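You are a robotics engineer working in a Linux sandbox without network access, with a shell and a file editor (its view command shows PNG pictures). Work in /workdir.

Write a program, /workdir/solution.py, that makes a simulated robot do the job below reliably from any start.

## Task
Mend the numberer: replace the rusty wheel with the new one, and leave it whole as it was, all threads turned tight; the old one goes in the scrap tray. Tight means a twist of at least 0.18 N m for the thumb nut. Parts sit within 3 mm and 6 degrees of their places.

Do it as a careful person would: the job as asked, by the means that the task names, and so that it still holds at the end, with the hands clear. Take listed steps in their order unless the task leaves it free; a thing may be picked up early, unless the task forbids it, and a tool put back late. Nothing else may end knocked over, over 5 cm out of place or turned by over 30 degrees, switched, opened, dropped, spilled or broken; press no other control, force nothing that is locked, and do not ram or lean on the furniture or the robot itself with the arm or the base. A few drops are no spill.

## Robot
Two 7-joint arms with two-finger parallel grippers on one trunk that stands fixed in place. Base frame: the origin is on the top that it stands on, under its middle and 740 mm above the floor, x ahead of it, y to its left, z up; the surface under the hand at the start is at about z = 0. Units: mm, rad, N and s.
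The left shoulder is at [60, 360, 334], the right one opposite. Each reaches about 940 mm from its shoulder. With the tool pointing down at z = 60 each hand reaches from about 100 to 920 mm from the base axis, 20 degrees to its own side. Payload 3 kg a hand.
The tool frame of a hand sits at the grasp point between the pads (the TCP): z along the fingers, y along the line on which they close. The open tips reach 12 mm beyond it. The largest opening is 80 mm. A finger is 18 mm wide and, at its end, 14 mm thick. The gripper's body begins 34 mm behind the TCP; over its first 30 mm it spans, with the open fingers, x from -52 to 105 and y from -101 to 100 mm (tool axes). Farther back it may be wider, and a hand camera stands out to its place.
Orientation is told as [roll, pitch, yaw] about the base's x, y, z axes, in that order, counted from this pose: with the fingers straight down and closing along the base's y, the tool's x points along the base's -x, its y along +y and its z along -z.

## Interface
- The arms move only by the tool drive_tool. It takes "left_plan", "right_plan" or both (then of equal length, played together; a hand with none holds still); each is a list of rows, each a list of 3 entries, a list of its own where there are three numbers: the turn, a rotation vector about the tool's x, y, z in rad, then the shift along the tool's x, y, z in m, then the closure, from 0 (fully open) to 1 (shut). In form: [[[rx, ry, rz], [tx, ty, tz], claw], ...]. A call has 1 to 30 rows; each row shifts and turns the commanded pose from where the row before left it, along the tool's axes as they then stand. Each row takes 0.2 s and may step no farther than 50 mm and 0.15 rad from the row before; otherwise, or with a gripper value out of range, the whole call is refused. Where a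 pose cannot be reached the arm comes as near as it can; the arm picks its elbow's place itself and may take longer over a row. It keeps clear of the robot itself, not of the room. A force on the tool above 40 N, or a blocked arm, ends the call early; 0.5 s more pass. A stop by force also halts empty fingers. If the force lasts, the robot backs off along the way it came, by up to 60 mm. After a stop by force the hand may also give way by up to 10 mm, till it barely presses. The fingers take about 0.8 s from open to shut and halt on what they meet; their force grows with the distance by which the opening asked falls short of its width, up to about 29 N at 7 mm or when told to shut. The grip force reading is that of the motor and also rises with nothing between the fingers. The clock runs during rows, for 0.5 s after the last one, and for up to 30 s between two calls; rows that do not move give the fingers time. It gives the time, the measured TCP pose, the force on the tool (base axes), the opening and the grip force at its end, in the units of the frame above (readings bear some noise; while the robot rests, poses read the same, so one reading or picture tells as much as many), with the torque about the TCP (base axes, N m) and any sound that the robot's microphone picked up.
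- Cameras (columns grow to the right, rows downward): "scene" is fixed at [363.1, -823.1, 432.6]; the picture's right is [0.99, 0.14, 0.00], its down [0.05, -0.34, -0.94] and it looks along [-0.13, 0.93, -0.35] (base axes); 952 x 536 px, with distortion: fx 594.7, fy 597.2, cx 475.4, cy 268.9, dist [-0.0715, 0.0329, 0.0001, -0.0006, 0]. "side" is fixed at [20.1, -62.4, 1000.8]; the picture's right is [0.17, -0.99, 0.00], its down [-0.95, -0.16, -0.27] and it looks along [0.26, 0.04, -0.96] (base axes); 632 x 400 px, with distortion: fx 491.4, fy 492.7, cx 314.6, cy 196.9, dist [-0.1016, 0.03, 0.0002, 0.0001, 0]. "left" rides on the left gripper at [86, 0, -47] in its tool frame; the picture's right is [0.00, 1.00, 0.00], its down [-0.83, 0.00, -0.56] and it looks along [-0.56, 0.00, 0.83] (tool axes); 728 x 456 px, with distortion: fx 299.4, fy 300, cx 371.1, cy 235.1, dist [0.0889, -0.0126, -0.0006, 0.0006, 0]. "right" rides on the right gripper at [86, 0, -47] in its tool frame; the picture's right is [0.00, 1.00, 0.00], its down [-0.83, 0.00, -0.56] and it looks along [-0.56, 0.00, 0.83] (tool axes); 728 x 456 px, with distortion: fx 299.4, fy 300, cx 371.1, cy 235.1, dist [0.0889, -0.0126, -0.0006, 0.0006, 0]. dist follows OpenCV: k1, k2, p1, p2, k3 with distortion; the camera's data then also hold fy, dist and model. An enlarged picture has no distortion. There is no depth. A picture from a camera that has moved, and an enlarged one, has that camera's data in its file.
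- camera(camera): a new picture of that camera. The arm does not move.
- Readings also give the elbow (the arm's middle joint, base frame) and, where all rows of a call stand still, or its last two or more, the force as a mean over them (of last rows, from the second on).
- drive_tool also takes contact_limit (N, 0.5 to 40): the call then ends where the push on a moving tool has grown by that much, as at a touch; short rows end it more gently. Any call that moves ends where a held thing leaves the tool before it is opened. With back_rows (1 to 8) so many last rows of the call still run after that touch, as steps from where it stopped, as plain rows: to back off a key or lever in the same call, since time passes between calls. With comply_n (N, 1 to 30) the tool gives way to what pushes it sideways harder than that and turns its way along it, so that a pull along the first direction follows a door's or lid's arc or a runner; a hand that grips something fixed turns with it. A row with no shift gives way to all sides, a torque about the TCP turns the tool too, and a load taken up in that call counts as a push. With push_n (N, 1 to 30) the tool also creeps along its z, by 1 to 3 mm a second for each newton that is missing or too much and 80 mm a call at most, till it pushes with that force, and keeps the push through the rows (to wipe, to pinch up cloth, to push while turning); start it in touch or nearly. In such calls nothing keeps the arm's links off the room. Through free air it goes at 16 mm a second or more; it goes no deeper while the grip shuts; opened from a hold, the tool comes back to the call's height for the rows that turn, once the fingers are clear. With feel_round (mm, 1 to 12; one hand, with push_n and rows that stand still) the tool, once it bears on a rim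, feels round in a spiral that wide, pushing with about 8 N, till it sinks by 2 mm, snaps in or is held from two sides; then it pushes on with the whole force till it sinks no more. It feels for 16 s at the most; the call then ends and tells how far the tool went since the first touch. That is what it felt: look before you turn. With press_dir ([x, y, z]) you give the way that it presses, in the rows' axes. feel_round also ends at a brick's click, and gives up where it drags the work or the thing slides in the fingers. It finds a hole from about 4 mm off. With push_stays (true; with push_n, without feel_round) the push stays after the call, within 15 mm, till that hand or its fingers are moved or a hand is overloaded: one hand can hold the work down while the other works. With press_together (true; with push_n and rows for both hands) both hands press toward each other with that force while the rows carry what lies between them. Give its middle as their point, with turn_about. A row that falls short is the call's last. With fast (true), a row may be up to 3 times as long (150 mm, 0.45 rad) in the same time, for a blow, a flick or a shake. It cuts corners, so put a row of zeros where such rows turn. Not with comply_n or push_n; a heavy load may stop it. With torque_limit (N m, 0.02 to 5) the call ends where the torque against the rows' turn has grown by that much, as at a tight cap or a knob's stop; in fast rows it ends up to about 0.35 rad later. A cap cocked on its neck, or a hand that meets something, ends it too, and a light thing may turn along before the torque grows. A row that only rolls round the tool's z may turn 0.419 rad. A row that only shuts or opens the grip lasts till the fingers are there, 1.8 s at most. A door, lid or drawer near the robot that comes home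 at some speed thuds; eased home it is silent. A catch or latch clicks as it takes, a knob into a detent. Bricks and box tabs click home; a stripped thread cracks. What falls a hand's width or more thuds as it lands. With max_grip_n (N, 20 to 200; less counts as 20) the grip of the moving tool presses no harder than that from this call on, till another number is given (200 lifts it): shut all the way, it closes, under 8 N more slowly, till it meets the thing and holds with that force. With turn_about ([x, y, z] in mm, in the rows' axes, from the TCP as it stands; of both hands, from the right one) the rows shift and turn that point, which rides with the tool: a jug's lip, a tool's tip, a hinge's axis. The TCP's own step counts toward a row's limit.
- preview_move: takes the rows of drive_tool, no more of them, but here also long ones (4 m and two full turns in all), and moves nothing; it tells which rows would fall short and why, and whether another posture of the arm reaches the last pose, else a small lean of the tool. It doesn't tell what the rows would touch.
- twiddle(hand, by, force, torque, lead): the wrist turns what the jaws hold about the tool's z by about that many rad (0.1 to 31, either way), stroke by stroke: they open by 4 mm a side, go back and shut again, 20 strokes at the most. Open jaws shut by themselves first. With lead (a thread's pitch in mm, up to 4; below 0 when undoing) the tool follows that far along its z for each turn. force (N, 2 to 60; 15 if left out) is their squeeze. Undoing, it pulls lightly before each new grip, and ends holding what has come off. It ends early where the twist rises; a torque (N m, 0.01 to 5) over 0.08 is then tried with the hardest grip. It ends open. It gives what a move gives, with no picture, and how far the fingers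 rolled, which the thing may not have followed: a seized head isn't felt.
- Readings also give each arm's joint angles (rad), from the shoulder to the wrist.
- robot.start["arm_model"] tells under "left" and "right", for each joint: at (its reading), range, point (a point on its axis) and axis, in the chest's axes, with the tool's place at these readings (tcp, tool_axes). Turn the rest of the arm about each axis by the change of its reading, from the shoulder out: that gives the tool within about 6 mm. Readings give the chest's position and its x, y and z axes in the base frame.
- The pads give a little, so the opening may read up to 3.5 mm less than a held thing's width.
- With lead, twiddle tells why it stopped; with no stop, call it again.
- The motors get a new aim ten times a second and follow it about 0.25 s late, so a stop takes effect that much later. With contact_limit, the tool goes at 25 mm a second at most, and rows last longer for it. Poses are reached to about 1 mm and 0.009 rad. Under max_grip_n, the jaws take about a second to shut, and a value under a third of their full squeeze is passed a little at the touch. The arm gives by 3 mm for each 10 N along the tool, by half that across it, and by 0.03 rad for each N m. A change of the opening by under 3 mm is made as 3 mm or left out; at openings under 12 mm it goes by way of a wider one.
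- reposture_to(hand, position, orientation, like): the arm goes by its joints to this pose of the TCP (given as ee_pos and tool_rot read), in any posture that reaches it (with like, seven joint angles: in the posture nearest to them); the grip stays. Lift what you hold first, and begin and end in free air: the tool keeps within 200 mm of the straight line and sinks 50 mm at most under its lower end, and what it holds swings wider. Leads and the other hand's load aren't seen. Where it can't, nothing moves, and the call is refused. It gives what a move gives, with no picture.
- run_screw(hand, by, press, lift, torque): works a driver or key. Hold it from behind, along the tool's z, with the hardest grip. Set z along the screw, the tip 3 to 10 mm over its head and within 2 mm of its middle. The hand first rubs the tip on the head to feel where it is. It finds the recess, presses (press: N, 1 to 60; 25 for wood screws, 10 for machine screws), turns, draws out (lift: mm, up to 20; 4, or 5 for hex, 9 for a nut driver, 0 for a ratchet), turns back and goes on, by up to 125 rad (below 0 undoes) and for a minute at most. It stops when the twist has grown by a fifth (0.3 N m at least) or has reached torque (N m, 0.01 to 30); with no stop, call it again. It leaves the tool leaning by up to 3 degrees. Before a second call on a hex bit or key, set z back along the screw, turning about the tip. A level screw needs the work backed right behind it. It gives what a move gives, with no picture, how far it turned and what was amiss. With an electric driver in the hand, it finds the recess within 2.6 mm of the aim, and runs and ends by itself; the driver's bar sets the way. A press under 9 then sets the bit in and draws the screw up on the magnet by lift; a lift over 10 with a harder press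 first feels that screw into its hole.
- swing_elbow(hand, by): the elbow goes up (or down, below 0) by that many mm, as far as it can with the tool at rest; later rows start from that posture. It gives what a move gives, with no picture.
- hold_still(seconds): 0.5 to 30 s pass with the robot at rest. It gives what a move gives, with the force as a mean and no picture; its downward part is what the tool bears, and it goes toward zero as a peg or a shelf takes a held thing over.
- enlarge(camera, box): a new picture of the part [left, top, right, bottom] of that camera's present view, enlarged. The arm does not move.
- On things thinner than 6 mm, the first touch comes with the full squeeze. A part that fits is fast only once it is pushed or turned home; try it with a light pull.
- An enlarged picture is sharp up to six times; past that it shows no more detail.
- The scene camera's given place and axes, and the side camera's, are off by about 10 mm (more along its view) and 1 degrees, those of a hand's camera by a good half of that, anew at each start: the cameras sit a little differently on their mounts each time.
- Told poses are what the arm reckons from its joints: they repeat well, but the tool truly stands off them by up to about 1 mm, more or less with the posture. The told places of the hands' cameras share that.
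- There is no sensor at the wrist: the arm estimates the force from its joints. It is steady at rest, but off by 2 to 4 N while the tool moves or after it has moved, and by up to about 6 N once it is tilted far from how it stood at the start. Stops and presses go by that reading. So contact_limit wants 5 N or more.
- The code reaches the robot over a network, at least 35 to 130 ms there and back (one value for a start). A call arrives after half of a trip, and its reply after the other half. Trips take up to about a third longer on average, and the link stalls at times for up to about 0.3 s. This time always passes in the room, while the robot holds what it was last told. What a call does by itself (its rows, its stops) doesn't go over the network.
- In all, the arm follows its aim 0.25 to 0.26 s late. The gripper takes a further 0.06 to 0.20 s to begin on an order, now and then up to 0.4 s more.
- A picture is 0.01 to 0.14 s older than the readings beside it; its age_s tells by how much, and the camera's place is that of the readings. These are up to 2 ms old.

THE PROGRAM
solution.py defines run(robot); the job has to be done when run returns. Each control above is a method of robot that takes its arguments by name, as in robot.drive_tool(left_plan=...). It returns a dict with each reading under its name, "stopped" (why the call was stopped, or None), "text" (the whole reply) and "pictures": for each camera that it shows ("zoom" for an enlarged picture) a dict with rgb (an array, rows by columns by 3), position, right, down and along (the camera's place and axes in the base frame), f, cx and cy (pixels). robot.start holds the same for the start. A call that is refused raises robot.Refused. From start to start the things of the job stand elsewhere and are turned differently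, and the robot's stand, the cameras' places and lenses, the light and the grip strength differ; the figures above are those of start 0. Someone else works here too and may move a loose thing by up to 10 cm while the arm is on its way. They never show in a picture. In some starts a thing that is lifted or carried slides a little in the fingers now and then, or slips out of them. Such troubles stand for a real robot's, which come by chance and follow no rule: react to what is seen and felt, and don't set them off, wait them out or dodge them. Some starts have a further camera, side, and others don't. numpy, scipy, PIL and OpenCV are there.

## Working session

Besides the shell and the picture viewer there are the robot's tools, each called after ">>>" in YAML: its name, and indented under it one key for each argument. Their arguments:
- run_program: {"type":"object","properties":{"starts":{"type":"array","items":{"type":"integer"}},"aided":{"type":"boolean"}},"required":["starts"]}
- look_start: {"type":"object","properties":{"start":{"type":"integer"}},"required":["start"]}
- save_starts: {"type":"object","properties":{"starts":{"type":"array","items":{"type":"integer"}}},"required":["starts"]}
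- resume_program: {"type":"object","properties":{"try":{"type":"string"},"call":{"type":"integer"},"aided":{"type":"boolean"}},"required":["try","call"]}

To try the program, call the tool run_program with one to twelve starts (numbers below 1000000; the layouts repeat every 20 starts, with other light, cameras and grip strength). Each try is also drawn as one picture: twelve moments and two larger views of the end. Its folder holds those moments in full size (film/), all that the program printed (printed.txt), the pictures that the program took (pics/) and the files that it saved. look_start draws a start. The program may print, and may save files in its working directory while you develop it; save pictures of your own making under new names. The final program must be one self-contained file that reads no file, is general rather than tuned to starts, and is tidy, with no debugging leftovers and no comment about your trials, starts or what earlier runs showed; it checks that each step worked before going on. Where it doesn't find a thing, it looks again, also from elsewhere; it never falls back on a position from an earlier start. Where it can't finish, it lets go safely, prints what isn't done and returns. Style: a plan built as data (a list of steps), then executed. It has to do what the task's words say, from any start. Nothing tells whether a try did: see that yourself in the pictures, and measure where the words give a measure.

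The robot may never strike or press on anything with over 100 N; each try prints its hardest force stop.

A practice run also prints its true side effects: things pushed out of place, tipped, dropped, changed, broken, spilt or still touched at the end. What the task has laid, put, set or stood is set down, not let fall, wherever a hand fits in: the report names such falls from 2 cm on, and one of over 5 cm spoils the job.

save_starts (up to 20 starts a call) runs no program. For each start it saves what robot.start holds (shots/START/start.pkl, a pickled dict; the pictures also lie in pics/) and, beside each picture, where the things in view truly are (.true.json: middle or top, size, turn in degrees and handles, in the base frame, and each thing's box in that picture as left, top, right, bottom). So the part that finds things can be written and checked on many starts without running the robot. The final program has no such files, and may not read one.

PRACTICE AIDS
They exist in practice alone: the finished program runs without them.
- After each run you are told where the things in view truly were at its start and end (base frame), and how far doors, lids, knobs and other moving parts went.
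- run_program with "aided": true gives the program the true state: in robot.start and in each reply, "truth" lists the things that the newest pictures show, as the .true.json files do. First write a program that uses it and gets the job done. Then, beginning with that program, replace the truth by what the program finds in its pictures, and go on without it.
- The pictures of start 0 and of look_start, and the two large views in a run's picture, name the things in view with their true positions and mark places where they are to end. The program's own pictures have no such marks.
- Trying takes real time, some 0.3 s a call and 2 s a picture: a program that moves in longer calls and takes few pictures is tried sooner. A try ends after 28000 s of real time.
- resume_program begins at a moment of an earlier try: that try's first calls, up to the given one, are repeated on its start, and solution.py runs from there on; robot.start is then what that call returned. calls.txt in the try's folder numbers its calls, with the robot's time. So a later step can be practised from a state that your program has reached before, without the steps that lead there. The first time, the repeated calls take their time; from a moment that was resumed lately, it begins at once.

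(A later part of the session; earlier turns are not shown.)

```bash
cd /workdir/dev; sed -n 331,800p src/e_job.py
```

```text
            self.survey()
        views = [eyes.view(carry(room.numberer, (20, 0, 75)), 66)
                 for _ in self.hand.visits([self.hand.at(room.numberer, p) for p in ROUND_THE_NUMBERER])]
        place = eyes.calibrate(views) if len(views) > 4 else None
        if place is None:
            self.survey()
            raise Setback("the numberer could not be measured")
        room.place_numberer(place)
        room.leaflet = eyes.find_leaflet(*self.overview) or room.leaflet
        if not eyes.read_stack(views, self.wheels):
            raise Setback("the wheels could not be told apart")
        room.place_numberer(place)
        self.spare.seat = next(wheel.seat for wheel in self.wheels if wheel.rusty)

    def locate(self, part):
        """Find a lost part again, on the spindle or wherever else it lies."""
        if part.state != "lost":
            return
        room, eyes = self.room, self.eyes
        part.unread = part.kind is WHEEL and not part.rusty
        if part.pose is not None and part.pose[2] > STACK_FOOT - 5:
            self.hand.travel(self.hand.at(room.numberer, pose(z=165, lean=0.5, yaw=-0.6)))
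            seen = eyes.on_spindle(part)
            if seen is not None:
                return self.note_on_spindle(part, seen)
        self.hand.jaws(80)
        for _ in self.hand.visits(sorted(LOOKOUTS, key=lambda p: apart(p, self.hand.aim))):
            view = eyes.view()
            tray = eyes.find_tray(view)
            room.tray = room.tray if tray is None else tray
            seen = eyes.search(part, view) if room.tray is not None else None
            if seen is not None:
                part.pose, part.state = seen, "loose"
                return
        raise Setback(f"the {part.name} is not in sight")

    def lay_aside(self, part):
        self.locate(part)
        if part.state != "loose":
            self.take(part)
            self.park(part)

    def in_tray(self, part):
        x, y, z = carry(inverse(self.room.tray), carry(part.pose, part.kind.middle))
        return part.state == "loose" and abs(x) < 52 and abs(y) < 37 and z < 20

    def sight_tray(self, lean):
        """Look at the tray from above, and tell whether it stands where it was thought to."""
        before = self.room.tray
        self.hand.travel(*(self.hand.at(pose(*before[:2], yaw=yaw), pose(72, 0, 190, lean=lean))
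                      for yaw in (-0.6, -1.2, -1.8, -2.4, -3.0, 0.0)))
        seen = self.eyes.find_tray(self.eyes.view())
        self.room.tray = before if seen is None else seen
        return seen is not None and apart(seen, before) < 8 and abs(wrap(seen[5] - before[5], math.pi)) < 0.12

    def tray_pose(self, part):
        """The hand's pose for standing the held wheel on the tray's floor, tipped a little if it must be."""
        room, body = self.room, hand_points(54)
        rim = carry(part.held, np.c_[polygon(24, 20), np.zeros(20)])
        yaws = sorted(np.arange(-3, 1, 0.25), key=lambda yaw: abs(yaw - self.hand.aim[5]))
        for need, y, x, tip, yaw in itertools.product((12, 7), (0, -12, 12), (0, -22, 22), (0, 0.15, 0.3, -0.25), yaws):
            goal = pose(lean=inverse(part.held)[4] - tip, yaw=yaw)
            points = carry(goal, rim)
            goal[:3] = carry(room.tray, (x, y, TRAY_FLOOR)) - [*points[:, :2].mean(0), points[:, 2].min()]
            if (room.room_along([raised(goal, dz) for dz in (8, 15, 30, 55)], body) > need
                    and self.hand.in_reach([goal, raised(goal, 60)], 0.2)):
                return goal
        raise Setback("the scrap tray is out of reach")

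    def scrap(self, part):
        hand = self.hand
        self.locate(part)
        if not self.in_tray(part):
            self.take(part)
            if not any(self.sight_tray(max(inverse(part.held)[4], 0.4)) for _ in range(4)):
                raise Setback("the scrap tray is not in sight")
            self.eyes.in_hand(part)
            goal = self.tray_pose(part)
            self.hand.travel(raised(goal, 60))
            hand.move(raised(goal, 36))
            if hand.lower(goal[2] - 4, 6) > goal[2] + 6:
                raise Setback("the wheel met the tray's rim")
            hand.let_go(54)
            self.confirm(part, np.r_[part.pose[:2], TRAY_FLOOR, 0, 0, part.pose[5]])
            self.sight_tray(0.6)
            if not self.in_tray(part):
                raise Setback("the rusty wheel lies outside the tray")
        part.state = "scrapped"

    def ready_for_seat(self, part):
        """Whether the part is held the right way round for its seat."""
        now = matrix(inverse(part.held))
        return not part.unread and not part.overturned and any(
            Rotation.from_matrix(now[:3, :3].T @ matrix(grip)[:3, :3]).magnitude() < 0.1
            and np.linalg.norm(now[:3, 3] - grip[:3]) < 5 for grip in part.kind.seat_grips)

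    def seat_of(self, part):
        home = self.room.home(part)
        return np.r_[home[:2], THREAD_START, 0, 0, home[5] + part.held[5]] if part.kind is NUT else home

    def fit(self, part):
        hand = self.hand
        self.locate(part)
        if part.state == "seated":
            return
        for _ in range(5):
            self.take(part)
            if part.overturned and tilt(part.held) < 0.1:
                self.turn_over(part)
                continue
            if self.ready_for_seat(part):
                self.hand.travel(self.hand.at(at_height(self.seat_of(part), STUD_TIP + 24), inverse(part.held)))
                if self.eyes.in_hand(part) and self.ready_for_seat(part):
                    break
            self.park(part)
        else:
            raise Setback(f"the {part.name} could not be taken the right way round")
        hover = hand.aim
        if not self.slip_on(part, self.seat_of(part)):
            hand.move(at_height(hand.aim, hover[2]), step=8)
            self.park(part)
            raise Setback(f"the {part.name} did not go onto the spindle")
        if part.kind is NUT:
            part.state, part.pose, hand.load = "lost", self.room.home(part), None
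            self.twirl(31, lead=PITCH, torque=0.1)
            hand.jaws(NUT.opening)
            self.unwind(hover)
        else:
            hand.let_go(part.kind.opening)
        hand.move(at_height(hand.aim, 150))
        seen = self.eyes.sight(part, self.room.home(part), 3, SEATED)
        if seen is not None:
            self.note_on_spindle(part, seen)
        if part.state != "seated":
            raise Setback(f"the {part.name} does not sit in its place")

    def tighten(self, nut):
        hand = self.hand
        self.fit(nut)
        goal = self.hand.at(nut.pose, NUT.seat_grips[0])
        hand.jaws(NUT.opening)
        self.hand.travel(raised(goal, 35))
        hand.move(raised(goal, 13))
        hand.lower(goal[2])
        stop = self.twirl(4, torque=TIGHT)
        hand.jaws(NUT.opening)
        self.unwind(goal)
        slipped_at = re.search(r"at about ([\d.]+) N m", stop)
        if "rose to the torque" not in stop and not (slipped_at and float(slipped_at[1]) > 0.22):
            raise Setback("the thumb nut is not tight yet")
        self.hand.travel(self.hand.neutral)

    # ---- carrying out a plan

    def back_off(self):
        """After a setback, bring the hands into free air."""
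        for hand in (self.hand, self.helper):
            if hand.load and hand.width < hand.load.kind.width - 8:
                hand.unload()
        self.relieve_helper()
        hand = self.hand
        if not hand.load and hand.width < 40:
            hand.jaws(44)
        elif not hand.load and hand.opening < hand.width:
            hand.jaws(hand.width + 12)
        if hand.aim[2] < 180:
            hand.move(at_height(hand.aim, 180), step=10)

    def attempt(self, step, *parts):
        for tries in range(8):
            try:
                if tries:
                    self.back_off()
                if tries > 1:
                    self.hand.travel(self.hand.neutral)
                return step(*parts)
            except (Setback, self.hand.robot.Refused) as trouble:
                reason = str(trouble)
                print(f"Again, as {reason}.")
        raise GiveUp(reason)

    def carry_out(self, plan):
        for number, (_, step, *parts) in enumerate(plan):
            try:
                self.attempt(step, *parts)
            except GiveUp as trouble:
                print(f"Not done, as {trouble}:", "; ".join(words for words, *_ in plan[number:]))
                self.stand_down()
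                return False
        return True

    def stand_down(self):
        """Put down what the hand holds, and move it clear as far as that is possible."""
        for step in (self.back_off, lambda: self.hand.load and self.park(self.hand.load), self.back_off):
            with contextlib.suppress(Setback, GiveUp, self.hand.robot.Refused):
                step()


def preparation(job):
    return [("clear the view", job.clear_view),
            ("find the numberer", job.survey),
            ("measure it and find its rusty wheel", job.inspect),
            ("find the new wheel and the scrap tray, to begin the repair", job.locate, job.spare)]


def repair(job):
    level = next(k for k, wheel in enumerate(job.wheels) if wheel.rusty)
    above = [*job.wheels[level + 1:], job.bridge, job.nut]
    return [*((f"take off the {part.name}", job.lay_aside, part) for part in reversed(above)),
            ("scrap the rusty wheel", job.scrap, job.wheels[level]),
            *((f"put on the {part.name}", job.fit, part) for part in (job.spare, *above)),
            ("tighten the thumb nut", job.tighten, job.nut)]


def run(robot):
    job = Job(robot)
    if job.carry_out(preparation(job)) and job.carry_out(repair(job)):
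        print("Done: the numberer is mended and the rusty wheel lies in the scrap tray.")
```

```bash
cd /workdir; ls runs | tail -30; cat dev/mock.py; cat dev/mv.py dev/sub.py; cat dev/vlib.py dev/ds.py
```

```text
025_start11
025_start12
025_start19
025_start2
025_start3
025_start8
026_start0
026_start1
026_start12
026_start13
026_start19
026_start3
026_start7
026_start8
027_start7
028_start10
028_start14
028_start15
028_start16
028_start17
028_start18
028_start4
028_start5
028_start6
028_start7
028_start9
029_start12
029_start9
030_start12
030_start9
"""Planning only: perfect motion, true places."""
from vlib import *
import collections,io
exec(compile(open('/workdir/dev/src/e_job.py').read(),'e_job','exec'))
LAY=pickle.load(open('lay.pkl','rb')) if os.path.exists('lay.pkl') else None
if LAY is None:
    LAY=[]
    for run in SUR:
        P=pics(run,'survey'); E=FakeEyes(Room(parts())); V=[E.use(p) for p in P]
        sp=[q for p in P for q in tposes(p,'wheel') if q[2]<3]
        LAY.append(dict(leaflet=E.find_leaflet(*V),N=pose(*tposes(P[0],'thumb nut')[0][:2]),tray=ttray(P),spare=sp[0]))
    pickle.dump(LAY,open('lay.pkl','wb'))
S=pickle.load(open('/workdir/shots/0/start.pkl','rb'))
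class Robot:
    start=S
    class Refused(Exception): pass
class MHand(Mover):
    calls=0; w=80.
    def __init__(s,robot,side,room):
        s.aim=pose(*S[side+'_ee_pos']); a=s.aim; super().__init__(robot,side,room); s.aim=a
    pose=property(lambda s:s.aim); width=property(lambda s:s.w)
    def drive(s,way,**k):
        s.aim=way[-1]; W.calls+=1; W.tick(s); s.check_load()
    def reposture(s,goal):
        if s.arm.posture(goal) is None: raise Setback('a pose is out of reach')
        s.drive([goal])
    def touch(s,goal,force): s.drive([goal]); return 0
    def press(s,way,**k):
        p=min(W.true,key=lambda p:apart(carry(W.true[p],p.kind.middle),s.aim)); W.true[p]=W.true[p]+way[-1]-s.aim; W.log.append('drag'); s.drive(way)
    def lower(s,z,force=7):
        s.drive([at_height(s.aim,z+(2 if s.load and z>30 else 4 if s.load else 0))]); return s.aim[2]
    def jaws(s,o):
        s.opening=s.w=o
        if W.carried and s is W.by: W.true[W.carried]=chain(s.aim,W.rel); W.carried=None
        if o==0:
            if W.carried: W.true[W.carried]=W.carried.pose; W.over.discard(W.carried); W.log.append('handover')
            p=min(W.true,key=lambda p:np.linalg.norm(carry(W.true[p],p.kind.middle)-s.aim[:3]))
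            if np.linalg.norm(carry(W.true[p],p.kind.middle)-s.aim[:3])>25: return 0
            W.by=s; s.w=p.kind.width; W.carried=p; W.rel=chain(inverse(s.aim),W.true[p])
        return s.w
    def twiddle(s,by,**k):
        if by>0: W.carried=None; W.true[W.job.nut]=W.job.room.home(W.job.nut)
        return 'come off' if by<0 else 'rose to the torque'
class World:
    def __init__(w,job,L,rng,events):
        w.job,w.L,w.rng,w.calls,w.carried,w.events,w.log=job,L,rng,0,None,events,[]
        w.true={p:chain(L['N'],p.seat) for p in job.room.parts if p.seat is not None}; w.true[job.spare]=pose(*L['spare'][:2],yaw=rng.uniform(0,TURN)); w.tray=L['tray']
        w.sights=0; w.over=set(); w.by=None
    def spot(w,part,near,r):
        room=Room([Part('',p.kind,None,'loose',q) for p,q in w.true.items() if p is not part]); room.numberer,room.tray,room.leaflet=w.L['N'],w.tray,w.L['leaflet']
        for _ in range(500):
            a=w.rng.uniform(0,TURN); d=w.rng.uniform(r/3,r); q=pose(near[0]+d*math.cos(a),near[1]+d*math.sin(a),yaw=w.rng.uniform(0,TURN))
            if room.clearance(carry(q,box_points(part.kind.low,part.kind.high))).min()>GAP and np.abs(carry(inverse(w.tray),q[:3])[:2]).max()>60: return q
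        return w.true[part]
    def tick(w,h):
        if w.carried and h.load and h is w.by and h.aim[2]>90 and w.events and w.rng.random()<.02 and (apart(h.aim,w.L['N'])>40):
            w.events-=1; p=w.carried; w.true[p]=w.spot(p,h.aim,60); w.carried=None; h.w=0; p.kind is not BRIDGE and w.rng.random()<.4 and w.over.add(p); w.log.append(('slip',p.name,w.true[p][[0,1,5]].round(1).tolist()))
class MEyes:
    def __init__(s,hand,room): s.hand,s.room=hand,room
    def view(s,*a): return None
    def find_leaflet(s,*a): return W.L['leaflet']
    def find_numberer(s,v): return W.L['N']
    def find_tray(s,v): return W.tray
    def calibrate(s,v): W.views=len(v); return W.L['N']
    def read_stack(s,v,wheels): wheels[2].rusty=True; return True
    def blur(s,part,place):
        q=W.true[part].copy(); part.overturned=part in W.over
        if part.kind is WHEEL: q[5]=place[5]+wrap(q[5]-place[5],FLAT)
        return q
    def sight(s,part,place,radius,spread=None):
        if part.state=='loose' and W.events and W.rng.random()<.15:
            W.events-=1; W.true[part]=W.spot(part,W.true[part],100); W.log.append(('moved',part.name,W.true[part][[0,1,5]].round(1).tolist()))
        return s.blur(part,place) if apart(W.true[part],place)<radius else None
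    def on_spindle(s,part): return None
    def search(s,part,v): return s.blur(part,pose())
    def in_hand(s,part):
        if part.unread and not part.overturned and inverse(part.held)[4]<.3: part.held,part.unread=W.rel.copy(),False
        return True
Mover,Eyes=MHand,MEyes
GAP=float(os.environ.get('GAP',15))
def one(k,seed,events,verbose=False):
    global W
    job=Job(Robot); W=World(job,LAY[k],np.random.default_rng(seed*100+k),events); out=io.StringIO(); t=time.time()
    with contextlib.redirect_stdout(sys.stdout if verbose else out): ok=job.carry_out(preparation(job)) and job.carry_out(repair(job))
    bad=[l[:70] for l in out.getvalue().splitlines() if 'has left' not in l and 'not where' not in l]
    good=ok and all(apart(W.true[p],W.L['N'])<1 and abs(wrap(W.true[p][5]-math.pi))<.1 for p in job.wheels[3:]+[job.spare])
    if bad or not good or (os.environ.get('V') and ('drag' in W.log or 'handover' in W.log)) or W.views<7 or verbose: print(k,seed,'OK' if good else 'FAIL',W.calls,W.views,'%.0fs'%(time.time()-t),W.log,dict(collections.Counter(bad)),flush=True)
    return good,W.calls,time.time()-t
if __name__=='__main__':
    R=np.array([one(k,seed,int(sys.argv[1])) for seed in range(int(sys.argv[2]),int(sys.argv[3])) for k in range(20)]); print('mean',R.mean(0),'max',R.max(0))
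import re,sys
run,t0,t1=sys.argv[1],float(sys.argv[2]),float(sys.argv[3]); on=False; last=None
for l in open('/workdir/runs/%s/moves.txt'%run):
    m=re.match(r'([\d.]+) (\w+) \[(.*?)\] \[(.*?)\] err \[(.*?)\] \[(.*?)\] F \[(.*?)\] w (\S+) E \[(.*?)\] Q \[(.*?)\](.*)',l)
    if m:
        on=t0<=float(m[1])<=t1
        if m[2]=='raise_elbow' and m[1]==last: continue
        last=m[1]
        if on: print(m[1],m[2][:5]+'R'*m[2].endswith('R'),m[3][1:4],' '.join('%.1f'%float(x) if i<3 else x for i,x in enumerate(m[4].split()) if i!=3 or abs(float(x))>.05),'| e',' '.join(m[5].split()),'F',m[7].replace(',',''),'w',m[8],'E',' '.join(m[9].split()).replace('.',''),'Q',' '.join(m[10].split()),' '.join(m[11].split())[:int(sys.argv[4]) if sys.argv[4:] else 110])
    elif on and 'pic' not in l: print(' '.join(l.split())[:130])
def sub(f,*pairs):
    s=open('/workdir/dev/src/'+f).read()
    for a,b in pairs:
        if isinstance(a,tuple):
            i=s.index(a[0]); j=s.index(a[1],i) if a[1] else len(s); s=s[:i]+b+s[j:]
        else:
            assert s.count(a)==1,(f,a,s.count(a)); s=s.replace(a,b)
    open('/workdir/dev/src/'+f,'w').write(s)
import sys,os,time; sys.path.insert(0,'/workdir/dev')
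from ds import *
for f in ('a_core','b_hand','c_room','d_vision','d_eyes'):
    if os.path.exists('/workdir/dev/src/%s.py'%f): exec(compile(open('/workdir/dev/src/%s.py'%f).read(),f,'exec'))
np.set_printoptions(precision=2,suppress=True,linewidth=220)
def view(p,mount):
    if 'dist' in p and p['dist'] is not None:
        K=np.array([[p['f'],0,p['cx']],[0,p['fy'],p['cy']],[0,0,1]]); K2=K.copy(); K2[1,1]=p['f']
        p=dict(p,rgb=cv2.undistort(p['rgb'],K,np.array(p['dist']),None,K2))
    v=View(p,p['hand'],p['width'],np.array(mount,float)); v.p=p; return v
def tposes(p,name):
    out=[]
    for t in p['truth']:
        if t['name']==name and 'centre' in t:
            c=np.array(t['centre']); yaw=math.radians(t['yaw'])
            if 'wheel' in name: q=pose(*(c-[0,0,6]),yaw=yaw+1.5*math.pi)
            elif 'bridge' in name: q=chain(pose(*c,yaw=yaw+math.pi/2),pose(-21,0,-4.5))
            elif 'nut' in name: q=pose(*(c-[0,0,8.5]),yaw=yaw)
            else: q=pose(*c[:2],yaw=yaw)
            out.append(q)
    return out
def overlay(v,items,im=None,r=1):
    im=v.rgb.copy() if im is None else im
    for shape,place,*o in items: dots(im,v.project(carry(place,v.edges(shape,place,o[0] if o else ())[0])),r=r)
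    return im
RUNS=[os.path.basename(r) for r in sorted(glob.glob('/workdir/runs/016*')+glob.glob('/workdir/runs/019*')) if not r.endswith('016_start5')]
SUR=['020_start%d'%k for k in range(10)]+['021_start%d'%k for k in range(10,20)]
class FakeHand:
    load=None; side='left'
class FakeEyes(Eyes):
    def __init__(s,room,mount=np.zeros(6)): s.room=room; s.hand=FakeHand(); s.mount=np.array(mount,float)
    def use(s,p): s.p=p; s.hand.pose=p['hand']; return s.view()
    def view(s,point=None,half=0): return view(s.p,s.mount)
def parts():
    return [Part('w%d'%i,WHEEL,pose(z=30+12*i,yaw=math.pi)) for i in range(5)]+[Part('bridge',BRIDGE,pose(z=91)),Part('nut',NUT,pose(z=100))]
def ttray(P):
    tt=[t_ for p in P for t_ in p['truth'] if 'tray' in t_['name']][0]; return pose(*(tt.get('top') or tt['centre'])[:2],yaw=math.radians(tt['yaw']))
import pickle,cv2,glob,numpy as np
def load(f):
    p=pickle.load(open(f,'rb')); p['rgb']=cv2.imdecode(p.pop('png'),1); return p
def pics(run,tag=''):
    out=[]
    for f in sorted(glob.glob('/workdir/runs/%s/p[0-9]*.pkl'%run)):
        p=pickle.load(open(f,'rb'))
        if p['tag'].startswith(tag): p['rgb']=cv2.imdecode(p.pop('png'),1); p['file']=f; out.append(p)
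    return out
def sheet(ims,name='/workdir/dev/m.png',cols=3,w=520):
    ims=[cv2.resize(i,(w,int(i.shape[0]*w/i.shape[1])),interpolation=cv2.INTER_AREA) for i in ims]
    h=max(i.shape[0] for i in ims); W=np.zeros((h*((len(ims)+cols-1)//cols),cols*w,3),np.uint8)
    for k,i in enumerate(ims): W[k//cols*h:k//cols*h+i.shape[0],k%cols*w:k%cols*w+w]=i if i.ndim==3 else i[...,None]
    cv2.imwrite(name,W[...,::-1])
def dots(im,uv,c=(0,255,0),r=1):
    for u in uv:
        if np.all(np.abs(u)<5000): cv2.circle(im,(int(u[0]*8),int(u[1]*8)),int(8*r),c,-1,cv2.LINE_AA,3)
    return im
```

```bash
cd /workdir; grep -v "^   pic" runs/030_start12/out.txt | cut -c1-170 | head -120
```

```text
STEP survey 7.0
    find_leaflet [363.55  86.6    0.    -0.    -1.05   0.23]
    find_numberer [287.51 -21.41   0.     0.    -0.     0.  ]
STEP inspect 10.4
   calibrate [284.91 -25.01   0.     0.     0.    -0.  ] [-3.1   0.29  1.1   5.4  -2.25  1.75]
    find_leaflet [363.39  84.87   0.     0.    -1.05   0.23]
   digits 31 0 [0.35 0.67]
    read_stack True
STEP locate ('new wheel', 'lost', '') 45.5
    find_tray None
    find_tray [414.45 299.91   0.     0.     0.     1.36]
   fit [ 151.27 -209.22   -0.06    0.     -0.     -0.06] 0.88  from [ 153. -210.    0.    0.]
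STEP lay_aside ('thumb nut', 'seated', '') 62.3
STEP locate ('thumb nut', 'seated', '') 62.3
STEP lift_off ('thumb nut', 'seated', '') 62.3
STEP twirl 74.7
    twirl it has come off its thread and is still held
STEP park ('thumb nut', 'held', '') 262.9
   in_hand True [-0.28  0.36 -0.47  0.   -0.1   0.  ] 
   fit [ 334.6  -174.9     0.15    0.     -0.     -0.02] 0.72  from [ 335. -175.    0.   -0.]
STEP lay_aside ('bridge', 'seated', '') 274.3
STEP locate ('bridge', 'seated', '') 274.3
STEP lift_off ('bridge', 'seated', '') 274.3
STEP park ('bridge', 'held', '') 286.5
   in_hand True [ 0.16  0.27 -0.52  0.    0.06  0.  ] 
   fit [ 339.38 -274.92   -0.65   -0.      0.     -0.01] 0.9  from [ 339.   -274.99    0.     -0.  ]
STEP lay_aside ('wheel 5', 'seated', '') 300.5
STEP locate ('wheel 5', 'seated', '') 300.5
STEP lift_off ('wheel 5', 'seated', '') 300.5
STEP park ('wheel 5', 'held', '') 317.8
   in_hand True [-0.85  0.27 -0.47 -0.8   0.43  0.29] 
   fit [259.59 150.    -0.21  -0.     0.     3.14] 0.92  from [260.   150.     0.     3.14]
STEP locate ('thumb nut', 'loose', '') 328.1
STEP pick ('thumb nut', 'loose', '') 328.1
   fit [ 335.66 -174.22    0.08   -0.     -0.      0.03] 0.71  from [ 334.6  -174.9     0.     -0.02]
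STEP turn_over ('thumb nut', 'held', '') 344.6
   in_hand True [-0.01  0.16 -0.05 -0.08  0.04 -0.  ] 
STEP locate ('thumb nut', 'lost', '') 380.2
    find_tray [414.17 299.34   0.    -0.     0.     1.35]
   fit [160.41 149.85   0.     0.    -0.    -0.  ] 0.74 OVER from [162. 150.   0.   0.]
STEP locate ('wheel 5', 'loose', 'unread') 444.3
STEP pick ('wheel 5', 'loose', 'unread') 444.3
   fit [259.74 150.38  -0.18  -0.     0.     3.13] 0.85  from [259.59 150.     0.     3.14]
STEP turn_over ('wheel 5', 'held', 'unread') 461.5
   digits 0 0 [0. 0.]
   in_hand True [ 0.23  0.08 -0.05  0.24 -0.    0.  ] unread
STEP locate ('wheel 5', 'lost', 'unread') 496.7
    find_tray [414.38 299.34   0.     0.     0.     1.35]
   fit [285.5  124.62   0.1   -0.     0.     0.  ] 0.94 OVER from [285. 126.   0.   0.]
STEP lay_aside ('wheel 4', 'seated', '') 568.0
STEP locate ('wheel 4', 'seated', '') 568.0
STEP lift_off ('wheel 4', 'seated', '') 568.0
STEP park ('wheel 4', 'held', '') 587.2
   in_hand True [-0.3  -0.34 -0.08 -0.95  0.51  0.34] 
   fit [ 336.03 -175.04    0.01   -0.      0.      3.14] 0.91  from [ 335.   -175.      0.      3.14]
STEP scrap ('wheel 3', 'seated', '') 597.0
STEP locate ('wheel 3', 'seated', '') 597.0
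STEP lift_off ('wheel 3', 'seated', '') 597.0
    find_tray [412.76 299.69   0.     0.    -0.     1.36]
   in_hand True [-0.55 -0.09 -0.06  0.51 -0.27 -0.18] 
   fit [411.79 300.45   4.01   0.    -0.    -1.69] 0.77  from [412.18 299.64   4.    -1.71]
    find_tray [413.46 299.17   0.     0.    -0.     1.35]
STEP fit ('new wheel', 'loose', 'unread') 638.0
STEP locate ('new wheel', 'loose', 'unread') 638.0
STEP pick ('new wheel', 'loose', 'unread') 638.0
Again, as it found no way there; nothing moved.
STEP back_off 648.0
STEP fit ('new wheel', 'loose', 'unread') 649.2
STEP locate ('new wheel', 'loose', 'unread') 649.2
STEP pick ('new wheel', 'loose', 'unread') 649.2
STEP drag ('new wheel', 'loose', 'unread') 649.2
Again, as it found no way there; nothing moved.
STEP back_off 651.4
STEP fit ('new wheel', 'loose', 'unread') 657.4
STEP locate ('new wheel', 'loose', 'unread') 657.4
STEP pick ('new wheel', 'loose', 'unread') 657.4
STEP drag ('new wheel', 'loose', 'unread') 657.4
Again, as a move fell short.
STEP back_off 665.1
STEP fit ('new wheel', 'loose', 'unread') 672.5
STEP locate ('new wheel', 'loose', 'unread') 672.5
STEP pick ('new wheel', 'loose', 'unread') 672.5
Again, as there is no room to take the new wheel.
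STEP back_off 672.5
STEP fit ('new wheel', 'lost', 'unread') 675.4
STEP locate ('new wheel', 'lost', 'unread') 675.4
    find_tray [413.75 300.51   0.    -0.     0.     1.36]
   fit [ 151.03 -208.8    -0.08    0.     -0.     -0.06] 0.89  from [ 150. -210.    0.    0.]
STEP pick ('new wheel', 'loose', 'unread') 680.8
Again, as there is no room to take the new wheel.
STEP back_off 680.8
STEP fit ('new wheel', 'lost', 'unread') 687.0
STEP locate ('new wheel', 'lost', 'unread') 687.0
    find_tray [413.96 300.27   0.    -0.     0.     1.36]
   fit [ 151.01 -208.67   -0.07    0.     -0.     -0.06] 0.89  from [ 150. -210.    0.    0.]
STEP pick ('new wheel', 'loose', 'unread') 692.0
Again, as there is no room to take the new wheel.
STEP back_off 692.0
STEP fit ('new wheel', 'lost', 'unread') 698.2
STEP locate ('new wheel', 'lost', 'unread') 698.2
    find_tray [414.37 300.     0.    -0.     0.     1.36]
   fit [ 150.96 -209.06   -0.07    0.     -0.     -0.07] 0.89  from [ 150. -210.    0.    0.]
STEP pick ('new wheel', 'loose', 'unread') 703.5
Again, as there is no room to take the new wheel.
STEP back_off 703.5
STEP fit ('new wheel', 'lost', 'unread') 709.8
STEP locate ('new wheel', 'lost', 'unread') 709.8
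    find_tray [414.38 300.15   0.    -0.     0.     1.36]
   fit [ 151.13 -208.96   -0.06    0.     -0.     -0.07] 0.89  from [ 150. -210.    0.    0.]
STEP pick ('new wheel', 'loose', 'unread') 714.8
Again, as there is no room to take the new wheel.
Not done, as there is no room to take the new wheel: put on the new wheel; put on the wheel 4; put on the wheel 5; put on the bridge; put on the thumb nut; tighten the th
STEP back_off 714.8
STEP back_off 714.8
```

```bash
cd /workdir/dev; python mv.py 030_start12 636 675 200 | cut -c1-260; echo ------; grep -n "STEP pick ('new wheel'" ../runs/026_start12/out.txt
```

```text
636.8 repos  438.9 232.6 260.0 0.6 -1.2 | e -0.45 0.22 0.1 F -2.3 4.4 1.4 w 54.5 E 109 331 656 Q 0.41 -0.08 0.09 2.34 -0.38 1.37 -0.54 
638.0 drive  438.9 232.6 190.0 0.6 -1.2 | e 0.05 0.12 -0.2 F -2.1 3.1 3.1 w 54.5 E 147 315 646 Q 0.4 0.05 0.09 2.39 -0.41 1.21 -0.46 
# find_tray [413.46 299.17 0. 0. -0. 1.35]
# STEP fit ('new wheel', 'loose', 'unread') 638.0
# STEP locate ('new wheel', 'loose', 'unread') 638.0
639.9 drive  438.9 232.6 190.0 0.6 -1.2 | e -0.05 0.12 -0.1 F -1.9 3.0 3.1 w 58.4 E 147 316 646 Q 0.4 0.05 0.09 2.39 -0.41 1.21 -0.47 
641.2 drive  438.9 232.6 260.0 0.6 -1.2 | e -0.35 0.02 0.8 F -2.6 3.4 -0.2 w 58.4 E 109 331 656 Q 0.4 -0.08 0.09 2.34 -0.38 1.37 -0.54 
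642.2 repos  398.2 169.6 260.0 0.61 -0.99 | e -0.47 0.12 -0.4 F -0.6 2.0 0.4 w 58.4 E 116 318 653 Q 0.46 -0.04 0.16 2.28 -0.21 1.47 -0.29 
643.4 repos  357.5 106.6 260.0 0.62 -0.79 | e -0.3 0.13 0.1 F 0.0 1.9 1.8 w 58.4 E 123 305 650 Q 0.51 0.01 0.22 2.23 -0.04 1.53 -0.05 
644.6 repos  316.8 43.6 260.0 0.63 -0.58 | e -0.03 0.04 0.3 F -0.6 2.7 3.9 w 58.4 E 129 292 646 Q 0.55 0.05 0.27 2.18 0.13 1.53 0.2 
645.9 repos  276.2 -19.4 260.0 0.63 -0.37 | e 0.34 -0.25 -0.3 F -1.0 2.6 3.9 w 58.4 E 127 275 642 Q 0.84 0.08 0.07 2.14 0.3 1.48 0.43 
647.0 repos  235.5 -82.5 260.0 0.64 -0.16 | e -0.28 -0.04 0.1 F -0.4 2.2 3.5 w 58.4 E 122 258 638 Q 1.04 0.12 -0.03 2.11 0.47 1.4 0.65 
648.0 repos  194.8 -145.5 260.0 0.65 0.04 | e 0.29 0.17 -0.1 F 0.3 3.4 3.9 w 58.4 E 119 242 633 Q 1.09 0.16 0.03 2.08 0.62 1.26 0.86 
648.0 repos  194.8 -145.5 260.0 0.65 0.04 | e 0.29 0.17 -0.1 F 0.3 3.4 3.9 w 58.4 E 119 242 633 Q 1.09 0.16 0.03 2.08 0.62 1.26 0.86 
# Again, as it found no way there; nothing moved.
# STEP back_off 648.0
649.2 drive  194.8 -145.5 260.0 0.65 0.04 | e 0.19 0.27 -0.3 F 0.3 3.3 3.9 w 70.3 E 119 242 633 Q 1.09 0.16 0.03 2.08 0.62 1.26 0.86 
# STEP fit ('new wheel', 'loose', 'unread') 649.2
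# STEP locate ('new wheel', 'loose', 'unread') 649.2
# STEP drag ('new wheel', 'loose', 'unread') 649.2
651.4 drive  194.8 -145.5 260.0 0.65 0.04 | e 0.19 0.27 -0.3 F 0.3 3.4 3.9 w 0.0 E 119 242 633 Q 1.09 0.16 0.03 2.08 0.62 1.26 0.86 
651.4 repos  194.8 -145.5 260.0 0.65 0.04 | e 0.19 0.27 -0.3 F 0.3 3.4 3.9 w 0.0 E 119 242 633 Q 1.09 0.16 0.03 2.08 0.62 1.26 0.86 
# Again, as it found no way there; nothing moved.
# STEP back_off 651.4
652.8 drive  194.8 -145.5 260.0 0.65 0.04 | e 0.19 0.27 -0.3 F 0.3 3.5 3.9 w 44.2 E 119 242 633 Q 1.09 0.16 0.03 2.08 0.62 1.26 0.86 
654.0 drive  194.8 -145.5 330.0 0.65 0.04 | e -0.21 0.17 -0.1 F 1.3 1.1 2.4 w 44.2 E 108 265 643 Q 1.07 0.08 0.03 2.01 0.59 1.39 0.94 
655.0 repos  246.5 -97.0 330.0 0.53 -0.24 | e 0.56 0.48 -0.1 F -2.0 0.1 2.8 w 44.2 E 112 273 645 Q 1.03 0.06 0.01 1.99 0.38 1.49 0.69 
656.2 repos  298.3 -48.5 330.0 0.42 -0.52 | e 0.13 -0.31 0. F -1.1 2.0 1.4 w 44.2 E 109 289 649 Q 0.99 0.01 -0.02 2.02 0.18 1.49 0.4 
657.4 repos  350.0 0.0 330.0 0.3 -0.8 | e 0.2 0.2 0. F -2.0 -0.2 3.2 w 44.2 E 99 315 655 Q 0.94 -0.07 -0.05 2.12 0.02 1.4 0.07 
# STEP fit ('new wheel', 'loose', 'unread') 657.4
# STEP locate ('new wheel', 'loose', 'unread') 657.4
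# STEP drag ('new wheel', 'loose', 'unread') 657.4
659.5 drive  350.0 0.0 330.0 0.3 -0.8 | e -0.1 -0.1 -0.2 F -2.0 -0.2 3.3 w 0.0 E 99 314 655 Q 0.94 -0.07 -0.05 2.12 0.02 1.4 0.07 
660.8 repos  301.0 -52.0 330.0 0.39 -0.49 | e -0.58 0.18 0. F -1.6 1.7 -0.4 w 0.0 E 107 292 650 Q 0.97 0. 0. 2.04 0.18 1.46 0.43 
661.9 repos  252.0 -104.0 330.0 0.48 -0.17 | e 0.04 0.05 -0.5 F 0.5 3.4 3.0 w 0.0 E 110 276 646 Q 1. 0.05 0.04 2. 0.36 1.43 0.76 
663.1 repos  202.9 -155.9 330.0 0.57 0.14 | e -0.54 -0.47 0.1 F 1.4 2.7 3.6 w 0.0 E 105 269 644 Q 1.03 0.06 0.09 2.02 0.56 1.29 1.05 
664.2 repos  153.9 -207.9 330.0 0.66 0.46 | e -0.21 0.7 -0.3 F -0.2 3.9 2.0 w 0.0 E 95 265 645 Q 1.09 0.06 0.15 2.08 0.76 1.05 1.3 
665.1 drive  153.9 -207.9 68.0 0.66 0.46 | e -0.01 0.1 224.16 F 0.5 0.8 5.1 w 0.0 E 101 252 639 Q 1.09 0.11 0.16 2.11 0.79 0.99 1.24 
# Again, as a move fell short.
# STEP back_off 665.1
666.9 drive  153.9 -207.8 292.2 0.66 0.46 | e -0.1 0. 0.1 F 0.5 0.8 5.1 w 44.6 E 101 252 639 Q 1.09 0.11 0.16 2.11 0.79 0.98 1.24 
667.9 drive  153.9 -207.8 330.0 0.66 0.46 | e -0.1 0.1 0.7 F 2.6 -0.2 1.2 w 44.6 E 95 266 645 Q 1.08 0.06 0.16 2.08 0.76 1.05 1.3 
668.9 repos  202.9 -155.8 330.0 0.57 0.14 | e 0.07 0.25 -0.1 F -0.6 1.2 4.6 w 44.6 E 105 271 645 Q 1.01 0.06 0.12 2.03 0.56 1.28 1.05 
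670.1 repos  251.9 -103.9 330.0 0.48 -0.17 | e 0.35 0.6 0.4 F 0.2 1.4 2.3 w 44.6 E 110 277 646 Q 0.96 0.04 0.09 2. 0.36 1.43 0.75 
671.3 repos  301.0 -52.0 330.0 0.39 -0.49 | e 0.42 0.05 0.7 F -0.7 -1.2 2.1 w 44.6 E 106 293 650 Q 0.91 -0. 0.06 2.04 0.18 1.46 0.43 
672.5 repos  350.0 0.0 330.0 0.3 -0.8 | e 0. 0.1 0.8 F -2.6 -1.2 -1.0 w 44.6 E 97 314 655 Q 0.86 -0.07 0.02 2.12 0.03 1.4 0.07 
# STEP fit ('new wheel', 'loose', 'unread') 672.5
# STEP locate ('new wheel', 'loose', 'unread') 672.5
# Again, as there is no room to take the new wheel.
# STEP back_off 672.5
674.5 drive  350.0 0.0 330.0 0.3 -0.8 | e -0.3 -0.3 0.5 F -2.9 -0.4 -1.0 w 56.4 E 97 314 655 Q 0.87 -0.07 0.02 2.12 0.03 1.4 0.07 
------
74:STEP pick ('new wheel', 'loose', 'unread') 386.9
83:STEP pick ('new wheel', 'loose', '') 414.8
```

```bash
cd /workdir/dev; python mv.py 026_start12 386 425 200 | cut -c1-260
```

```text
386.9 drive  438.8 232.4 190.0 0.6 -1.2 | e 0.06 0.37 -0.3 F -1.8 0.6 3.1 w 54.5 E 147 315 646 Q 0.4 0.05 0.08 2.39 -0.41 1.21 -0.46 
# find_tray [413.41 298.82 0. 0. -0. 1.35]
# STEP fit ('new wheel', 'loose', 'unread') 386.9
# STEP locate ('new wheel', 'loose', 'unread') 386.9
388.6 drive  438.8 232.4 190.0 0.6 -1.2 | e -0.14 0.17 -0.2 F -2.0 0.8 2.9 w 58.4 E 147 316 646 Q 0.4 0.05 0.08 2.39 -0.41 1.21 -0.47 
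389.9 drive  438.8 232.4 260.0 0.6 -1.2 | e -0.24 -0.13 0.6 F -0.1 2.6 0.4 w 58.4 E 109 331 656 Q 0.41 -0.08 0.09 2.34 -0.38 1.37 -0.54 
391.1 repos  397.8 169.4 260.0 0.51 -1.35 | e 0.04 -0.26 0. F -0.4 4.5 0.9 w 58.4 E 87 338 659 Q 0.64 -0.15 0.02 2.41 -0.33 1.31 -0.53 
392.1 repos  356.7 106.3 260.0 0.43 -1.5 | e -0.57 -0.29 -0.6 F -1.1 3.7 0.4 w 58.4 E 75 342 660 Q 0.8 -0.18 0.02 2.44 -0.28 1.23 -0.54 
393.1 repos  315.6 43.2 260.0 0.34 -1.65 | e 0.11 0.08 0.1 F -1.3 3.2 -0.7 w 58.4 E 75 338 660 Q 0.98 -0.17 0. 2.43 -0.23 1.17 -0.55 
394.2 repos  274.5 -19.9 260.0 0.26 -1.81 | e -0.01 -0.45 -0.6 F 0.6 0.7 0.9 w 58.4 E 76 321 658 Q 1.04 -0.13 0.07 2.39 -0.17 1.09 -0.59 
395.1 repos  233.4 -82.9 260.0 0.17 -1.96 | e -0.02 -0.37 -0.1 F 0.0 1.9 0.5 w 58.4 E 79 298 654 Q 1.1 -0.05 0.14 2.31 -0.13 1.02 -0.64 
396.3 repos  192.3 -146.0 260.0 0.09 -2.11 | e -0.34 -0.3 0. F 0.4 2.1 -0.4 w 58.4 E 85 267 646 Q 1.14 0.04 0.19 2.2 -0.09 0.96 -0.73 
397.4 repos  151.2 -209.1 260.0 0. -2.26 | e -0.15 0.07 0. F -0.4 3.0 0.7 w 58.4 E 83 229 632 Q 1.36 0.16 0.05 2.05 -0.02 0.93 -0.84 
399.6 drive  151.2 -209.1 48.0 0. -2.26 | e 0.15 -0.03 -0.23 F -0.3 3.0 -0.2 w 58.4 E 104 126 557 Q 1.37 0.56 0.04 2.1 -0.05 0.48 -0.81 
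# fit [ 149.99 -209.22 -0.17 -0. -0. -0.06] 0.91 from [ 151.26 -209.07 -0.07 -0.06]
400.5 drive  150.0 -209.2 33.0 -0. -2.26 | e 0.31 0.21 0.47 F -0.3 0.4 0.3 w 58.4 E 105 119 549 Q 1.37 0.6 0.04 2.09 -0.05 0.46 -0.81 
403.1 drive con 150.0 -209.2 13.0 -0. -2.26 | e 0.01 0.01 0.17 F -0.7 3.5 2.4 w 58.4 E 108 108 537 Q 1.37 0.65 0.04 2.07 -0.06 0.43 -0.8 
404.4 drive  150.0 -209.2 13.0 -0. -2.26 | e -0.09 0.11 0.17 F -0.4 3.7 2.3 w 44.6 E 108 108 537 Q 1.37 0.65 0.04 2.07 -0.06 0.43 -0.8 
405.8 drive  150.0 -209.2 53.0 -0. -2.26 | e -0.09 0.51 -0.13 F 0.6 0.1 0.2 w 44.6 E 105 129 560 Q 1.36 0.55 0.05 2.1 -0.06 0.49 -0.8 [([150.0, -209.0, 46.0], 15.0, 0)]
# STEP park ('new wheel', 'held', 'unread') 405.8
# digits 2 2 [0.43 0.79]
# in_hand True [ 0.62 0.36 -0.35 -0.57 -0.42 -71.63]
407.1 drive  150.0 -209.2 53.6 -0. -2.26 | e 0.11 0.41 -0.33 F -0.2 0.0 0.4 w 44.6 E 105 129 561 Q 1.36 0.55 0.05 2.1 -0.06 0.49 -0.8 [([150.0, -209.0, 46.0], 15.0, 0)]
408.3 repos  167.7 -179.3 53.6 0.01 -2.55 | e -0.09 -0.25 0.17 F -1.2 0.3 0.1 w 44.6 E 109 142 572 Q 1.34 0.5 0.04 2.2 -0.06 0.45 -1.12 [([167.0, -180.0, 47.0], -2.0, 0)]
409.4 repos  185.4 -149.5 53.6 0.01 -2.83 | e -0.19 -0.5 -0.33 F -0.3 0.6 -0.2 w 44.6 E 117 156 582 Q 1.28 0.45 0.04 2.29 -0.07 0.41 -1.44 [([185.0, -150.0, 46.0], -18.0, 0)]
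410.4 drive  185.4 -149.5 25.6 0.01 -2.83 | e -0.09 -0.5 -0.43 F -0.5 -0.5 0.0 w 44.6 E 122 138 566 Q 1.28 0.53 0.04 2.27 -0.09 0.35 -1.43 [([185.0, -150.0, 18.0], -18.0, 1)]
412.5 drive con 185.4 -149.5 13.4 0.01 -2.83 | e 0.01 -0.3 -0.03 F 0.5 1.1 1.1 w 44.6 E 124 132 558 Q 1.28 0.56 0.04 2.26 -0.1 0.32 -1.43 stopped in row 8 (left hand): the force on the tool changed by as much as was asked; the commanded pose now lies on the ro
413.7 drive  185.4 -149.5 13.4 0.01 -2.83 | e 0.01 -0.3 -0.03 F 0.3 1.0 1.1 w 58.4 E 124 132 558 Q 1.28 0.56 0.04 2.26 -0.1 0.32 -1.43 
414.8 drive  185.4 -149.5 48.4 0.01 -2.83 | e -0.29 0.1 -0.23 F 0.7 2.2 -0.1 w 58.4 E 120 153 580 Q 1.27 0.46 0.05 2.29 -0.09 0.39 -1.43 
# fit [ 185.21 -149.97 -0.3 -0. -0. -1.89] 0.92 from [ 185. -150. 0. -1.89]
416.0 drive  185.4 -149.5 48.4 0.01 -2.83 | e 0.01 -0.1 -0.23 F 0.8 2.2 0.0 w 58.4 E 120 153 580 Q 1.27 0.46 0.05 2.29 -0.09 0.39 -1.43 
417.5 drive  185.4 -149.5 150.0 0.01 -2.83 | e -0.19 0.6 0.6 F 0.0 0.8 -1.6 w 58.4 E 102 218 625 Q 1.22 0.22 0.11 2.32 -0.06 0.61 -1.46 
418.7 repos  240.3 -99.7 150.0 0.11 -2.51 | e 0.64 -0.04 0.2 F -1.0 -0.8 0.5 w 58.4 E 106 238 633 Q 1.21 0.15 0.01 2.4 -0.18 0.62 -1.16 
419.8 repos  295.1 -49.8 150.0 0.2 -2.2 | e 0.47 -0.07 -0.5 F -0.8 -1.0 1.1 w 58.4 E 118 251 636 Q 1.07 0.13 0.02 2.42 -0.28 0.7 -0.89 
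420.8 repos  350.0 0.0 150.0 0.3 -1.89 | e 0.9 -0. -0.1 F -2.4 0.4 0.0 w 58.4 E 131 255 635 Q 1.01 0.14 -0.06 2.39 -0.32 0.82 -0.69 
422.0 repos  295.6 -50.8 150.0 0.42 -1.58 | e 0.05 -0.21 0.3 F -0.4 2.2 0.1 w 58.4 E 131 216 618 Q 1.11 0.26 0.01 2.2 -0.21 1.07 -0.33 
423.2 repos  241.3 -101.6 150.0 0.54 -1.26 | e -0.79 -0.51 0.1 F -1.6 1.2 2.0 w 58.4 E 136 174 591 Q 1.17 0.41 0.05 1.97 -0.05 1.31 -0.02 
424.3 repos  186.9 -152.4 150.0 0.66 -0.95 | e -0.04 -0.52 0.3 F -1.9 1.7 4.2 w 58.4 E 136 137 560 Q 1.23 0.55 0.03 1.75 0.17 1.48 0.24 
```

View /workdir/start0/pics/000_scene.png

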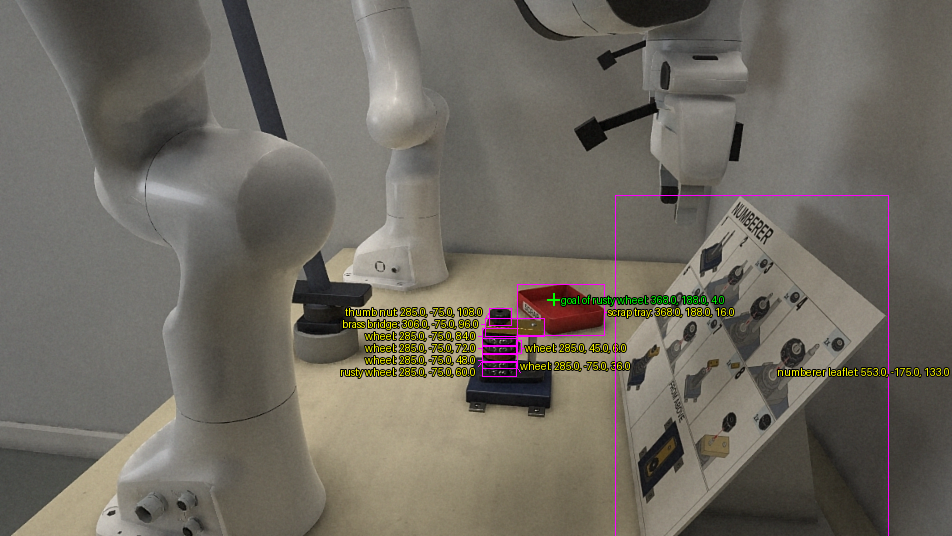

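```bash
cd /workdir/runs; for d in 02[3-9]* 030*; do if [ -f $d/moves.txt ]; then grep -B1 -E "^# (Again|SETB).*(no way|fell short|nothing moved|refus)" $d/moves.txt | grep -v "^--" | awk -v d=$d '{print d": "$0}' | sed -E 's/ +/ /g; s/F \[[^]]*\]//' | cut -c1-230 | head -8; fi; done
```

```text
026_start0: 343.2 drive [] [ 356.87 -325.53 55.1 -0. 0.63 -2.83] err [-0.27 0.13 96.4 ] [ 5. -2. 5.]  w 44.4 E [139. 77. 476.] Q [ 1.3 0.87 -0.01 1.27 -0.7 1.13 -1.18] [([359.0, -325.0, 141.0], -126.0, 2)]
026_start0: # Again, as a move fell short (None).
026_start3: 331.2 reposture [] [ 321.53 -127.43 153.1 -0. 0.65 -1.88] err [ 0.27 0.23 -0.1 ] [-2. 3. -1.]  w 44.3 E [146. 142. 562.] Q [ 1.18 0.55 0.03 1.76 -0.41 1.4 -0.48] [([322.0, -125.0, 143.0], -72.0, 0)]
026_start3: # Again, as it found no way there; nothing moved.
026_start3: 332.4 reposture [] [ 321.53 -127.43 180. -0. 0.65 -1.88] err [ 0.37 0.43 -0.1 ] [-2. 3. -1.]  w 44.3 E [143. 152. 572.] Q [ 1.18 0.5 0.04 1.76 -0.41 1.44 -0.5 ] [([323.0, -125.0, 170.0], -72.0, 0)]
026_start3: # Again, as it found no way there; nothing moved.
026_start3: 451.8 reposture [] [ 301.42 -144.73 150. -0. 0.66 -1.77] err [ 0.28 -0.57 0. ] [-2. 3. 1.]  w 58.3 E [146. 129. 548.] Q [ 1.2 0.6 0.04 1.67 -0.34 1.47 -0.39] 
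026_start3: # Again, as it found no way there; nothing moved.
026_start3: 455.3 reposture [] [ 301.42 -144.73 180. -0. 0.66 -1.77] err [ 0.18 -0.27 0. ] [-2. 1. 0.]  w 58.3 E [143. 138. 559.] Q [ 1.2 0.56 0.05 1.66 -0.34 1.52 -0.41] 
026_start3: # Again, as it found no way there; nothing moved.
026_start7: 471.5 reposture [] [ 282.86 -171.3 150. -0. 0.57 -1.8 ] err [-0.56 0.1 -0.6 ] [5. 1. 5.]  w 58.3 E [134. 126. 550.] Q [ 1.26 0.59 0. 1.67 -0.29 1.39 -0.41] 
026_start7: # Again, as it found no way there; nothing moved.
026_start7: 475.4 reposture [] [ 282.86 -171.3 180. -0. 0.57 -1.8 ] err [ 0.04 0.3 -0.3 ] [ 1. -1. 1.]  w 58.3 E [131. 136. 560.] Q [ 1.26 0.55 0.01 1.66 -0.28 1.44 -0.42] 
026_start7: # Again, as it found no way there; nothing moved.
026_start7: 500.4 reposture [] [ 260.27 -228.17 151.51 -0. 0.66 -1.57] err [ 0.03 0.87 -0.31] [-2. 2. -3.]  w 44.4 E [201. 93. 459.] Q [ 0.93 0.96 0.59 1.17 -0.55 1.81 -0.04] [([260.0, -225.0, 141.0], -54.0, 0)]
026_start7: # Again, as it found no way there; nothing moved.
026_start7: 517.5 reposture [] [ 309.12 -128.16 151.51 -0. 0.71 -1.99] err [-0.32 -0.14 0.09] [ 3. -0. -1.]  w 43.8 E [136. 140. 563.] Q [ 1.23 0.54 0.03 1.79 -0.47 1.4 -0.51] [([310.0, -125.0, 137.0], -78.0, 6)]
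026_start7: # Again, as it found no way there; nothing moved.
026_start8: 434.8 reposture [] [ 258.98 -227.87 151.39 -0. 0.66 -1.57] err [ 0.12 0.37 -0.59] [-4. -3. -7.]  w 44.2 E [193. 92. 465.] Q [ 0.97 0.93 0.52 1.19 -0.49 1.78 -0.07] [([259.0, -224.0, 140.0], -54.0, 0)]
026_start8: # Again, as it found no way there; nothing moved.
026_start8: 436.0 reposture [] [ 258.98 -227.87 180. -0. 0.66 -1.57] err [-0.38 0.37 -0.7 ] [-4. -3. -7.]  w 44.2 E [189. 96. 475.] Q [ 0.98 0.9 0.52 1.18 -0.48 1.83 -0.08] [([259.0, -224.0, 169.0], -54.0, 0)]
026_start8: # Again, as it found no way there; nothing moved.
029_start12: 368.6 reposture [] [338. 30. 260. -0.94 -0.24 0. ] err [ 0.1 0.1 -0.6] [-1. 1. -2.]  w 57.8 E [ 33. 384. 659.] Q [ 0.79 -0.37 0.03 2.79 1.88 0.5 -0.99] 
029_start12: # Again, as it found no way there; nothing moved.
029_start9: 380.1 reposture [] [338. 30. 260. -0.94 -0.24 0. ] err [ 0.2 0. -0.3] [-4. 1. 2.]  w 58.2 E [ 33. 384. 659.] Q [ 0.8 -0.37 0.03 2.79 1.89 0.5 -0.99] 
029_start9: # Again, as it found no way there; nothing moved.
030_start12: 648.0 reposture [] [ 194.81 -145.47 260. -0. 0.65 0.04] err [ 0.29 0.17 -0.1 ] [2. 2. 4.]  w 58.4 E [119. 242. 633.] Q [1.09 0.16 0.03 2.08 0.62 1.26 0.86] 
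030_start12: # Again, as it found no way there; nothing moved.
030_start12: 651.4 reposture [] [ 194.81 -145.47 260. -0. 0.65 0.04] err [ 0.19 0.27 -0.3 ] [0. 2. 2.]  w 0.0 E [119. 242. 633.] Q [1.09 0.16 0.03 2.08 0.62 1.26 0.86] 
030_start12: # Again, as it found no way there; nothing moved.
030_start12: 665.1 drive [] [ 153.91 -207.9 68.04 -0. 0.66 0.46] err [ -0.01 0.1 224.16] [-2. -3. -3.]  w 0.0 E [101. 252. 639.] Q [1.09 0.11 0.16 2.11 0.79 0.99 1.24] 
030_start12: # Again, as a move fell short.
030_start9: 467.1 repostureR [] [427.17 266.67 261.66 0.14 0.07 3.12] err [ 0.13 -0.07 0.34] [-4. 1. -4.]  w 44.4 E [ 188. -125. 521.] Q [ 1.07 0.7 0. 1.2 -0.13 1.34 -2. ] 
030_start9: # Again, as it found no way there; nothing moved.
030_start9: 494.0 driveR [] [385.37 350.51 400. 0. 0. 4.09] err [ -0.17 0.19 -83.3 ] [0. 2. 0.]  w 58.2 E [192. -78. 433.] Q [ 1.1 1.01 0.14 0.55 -0.12 1.59 -2.92] 
030_start9: # Again, as a move fell short.
030_start9: 494.9 driveR [] [385.2 350.7 400. 0. 0. 4.09] err [ -0.1 -0.2 -83.5] [ 0. -2. 0.]  w 58.2 E [192. -78. 433.] Q [ 1.1 1.01 0.14 0.55 -0.12 1.59 -2.92] 
030_start9: # Again, as a move fell short.
030_start9: 495.7 driveR [] [385.1 350.5 400. 0. 0. 4.09] err [ 0. 0. -83.5] [0. 0. 0.]  w 58.2 E [192. -78. 433.] Q [ 1.1 1.01 0.14 0.55 -0.12 1.59 -2.92] 
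030_start9: # Again, as a move fell short.
```

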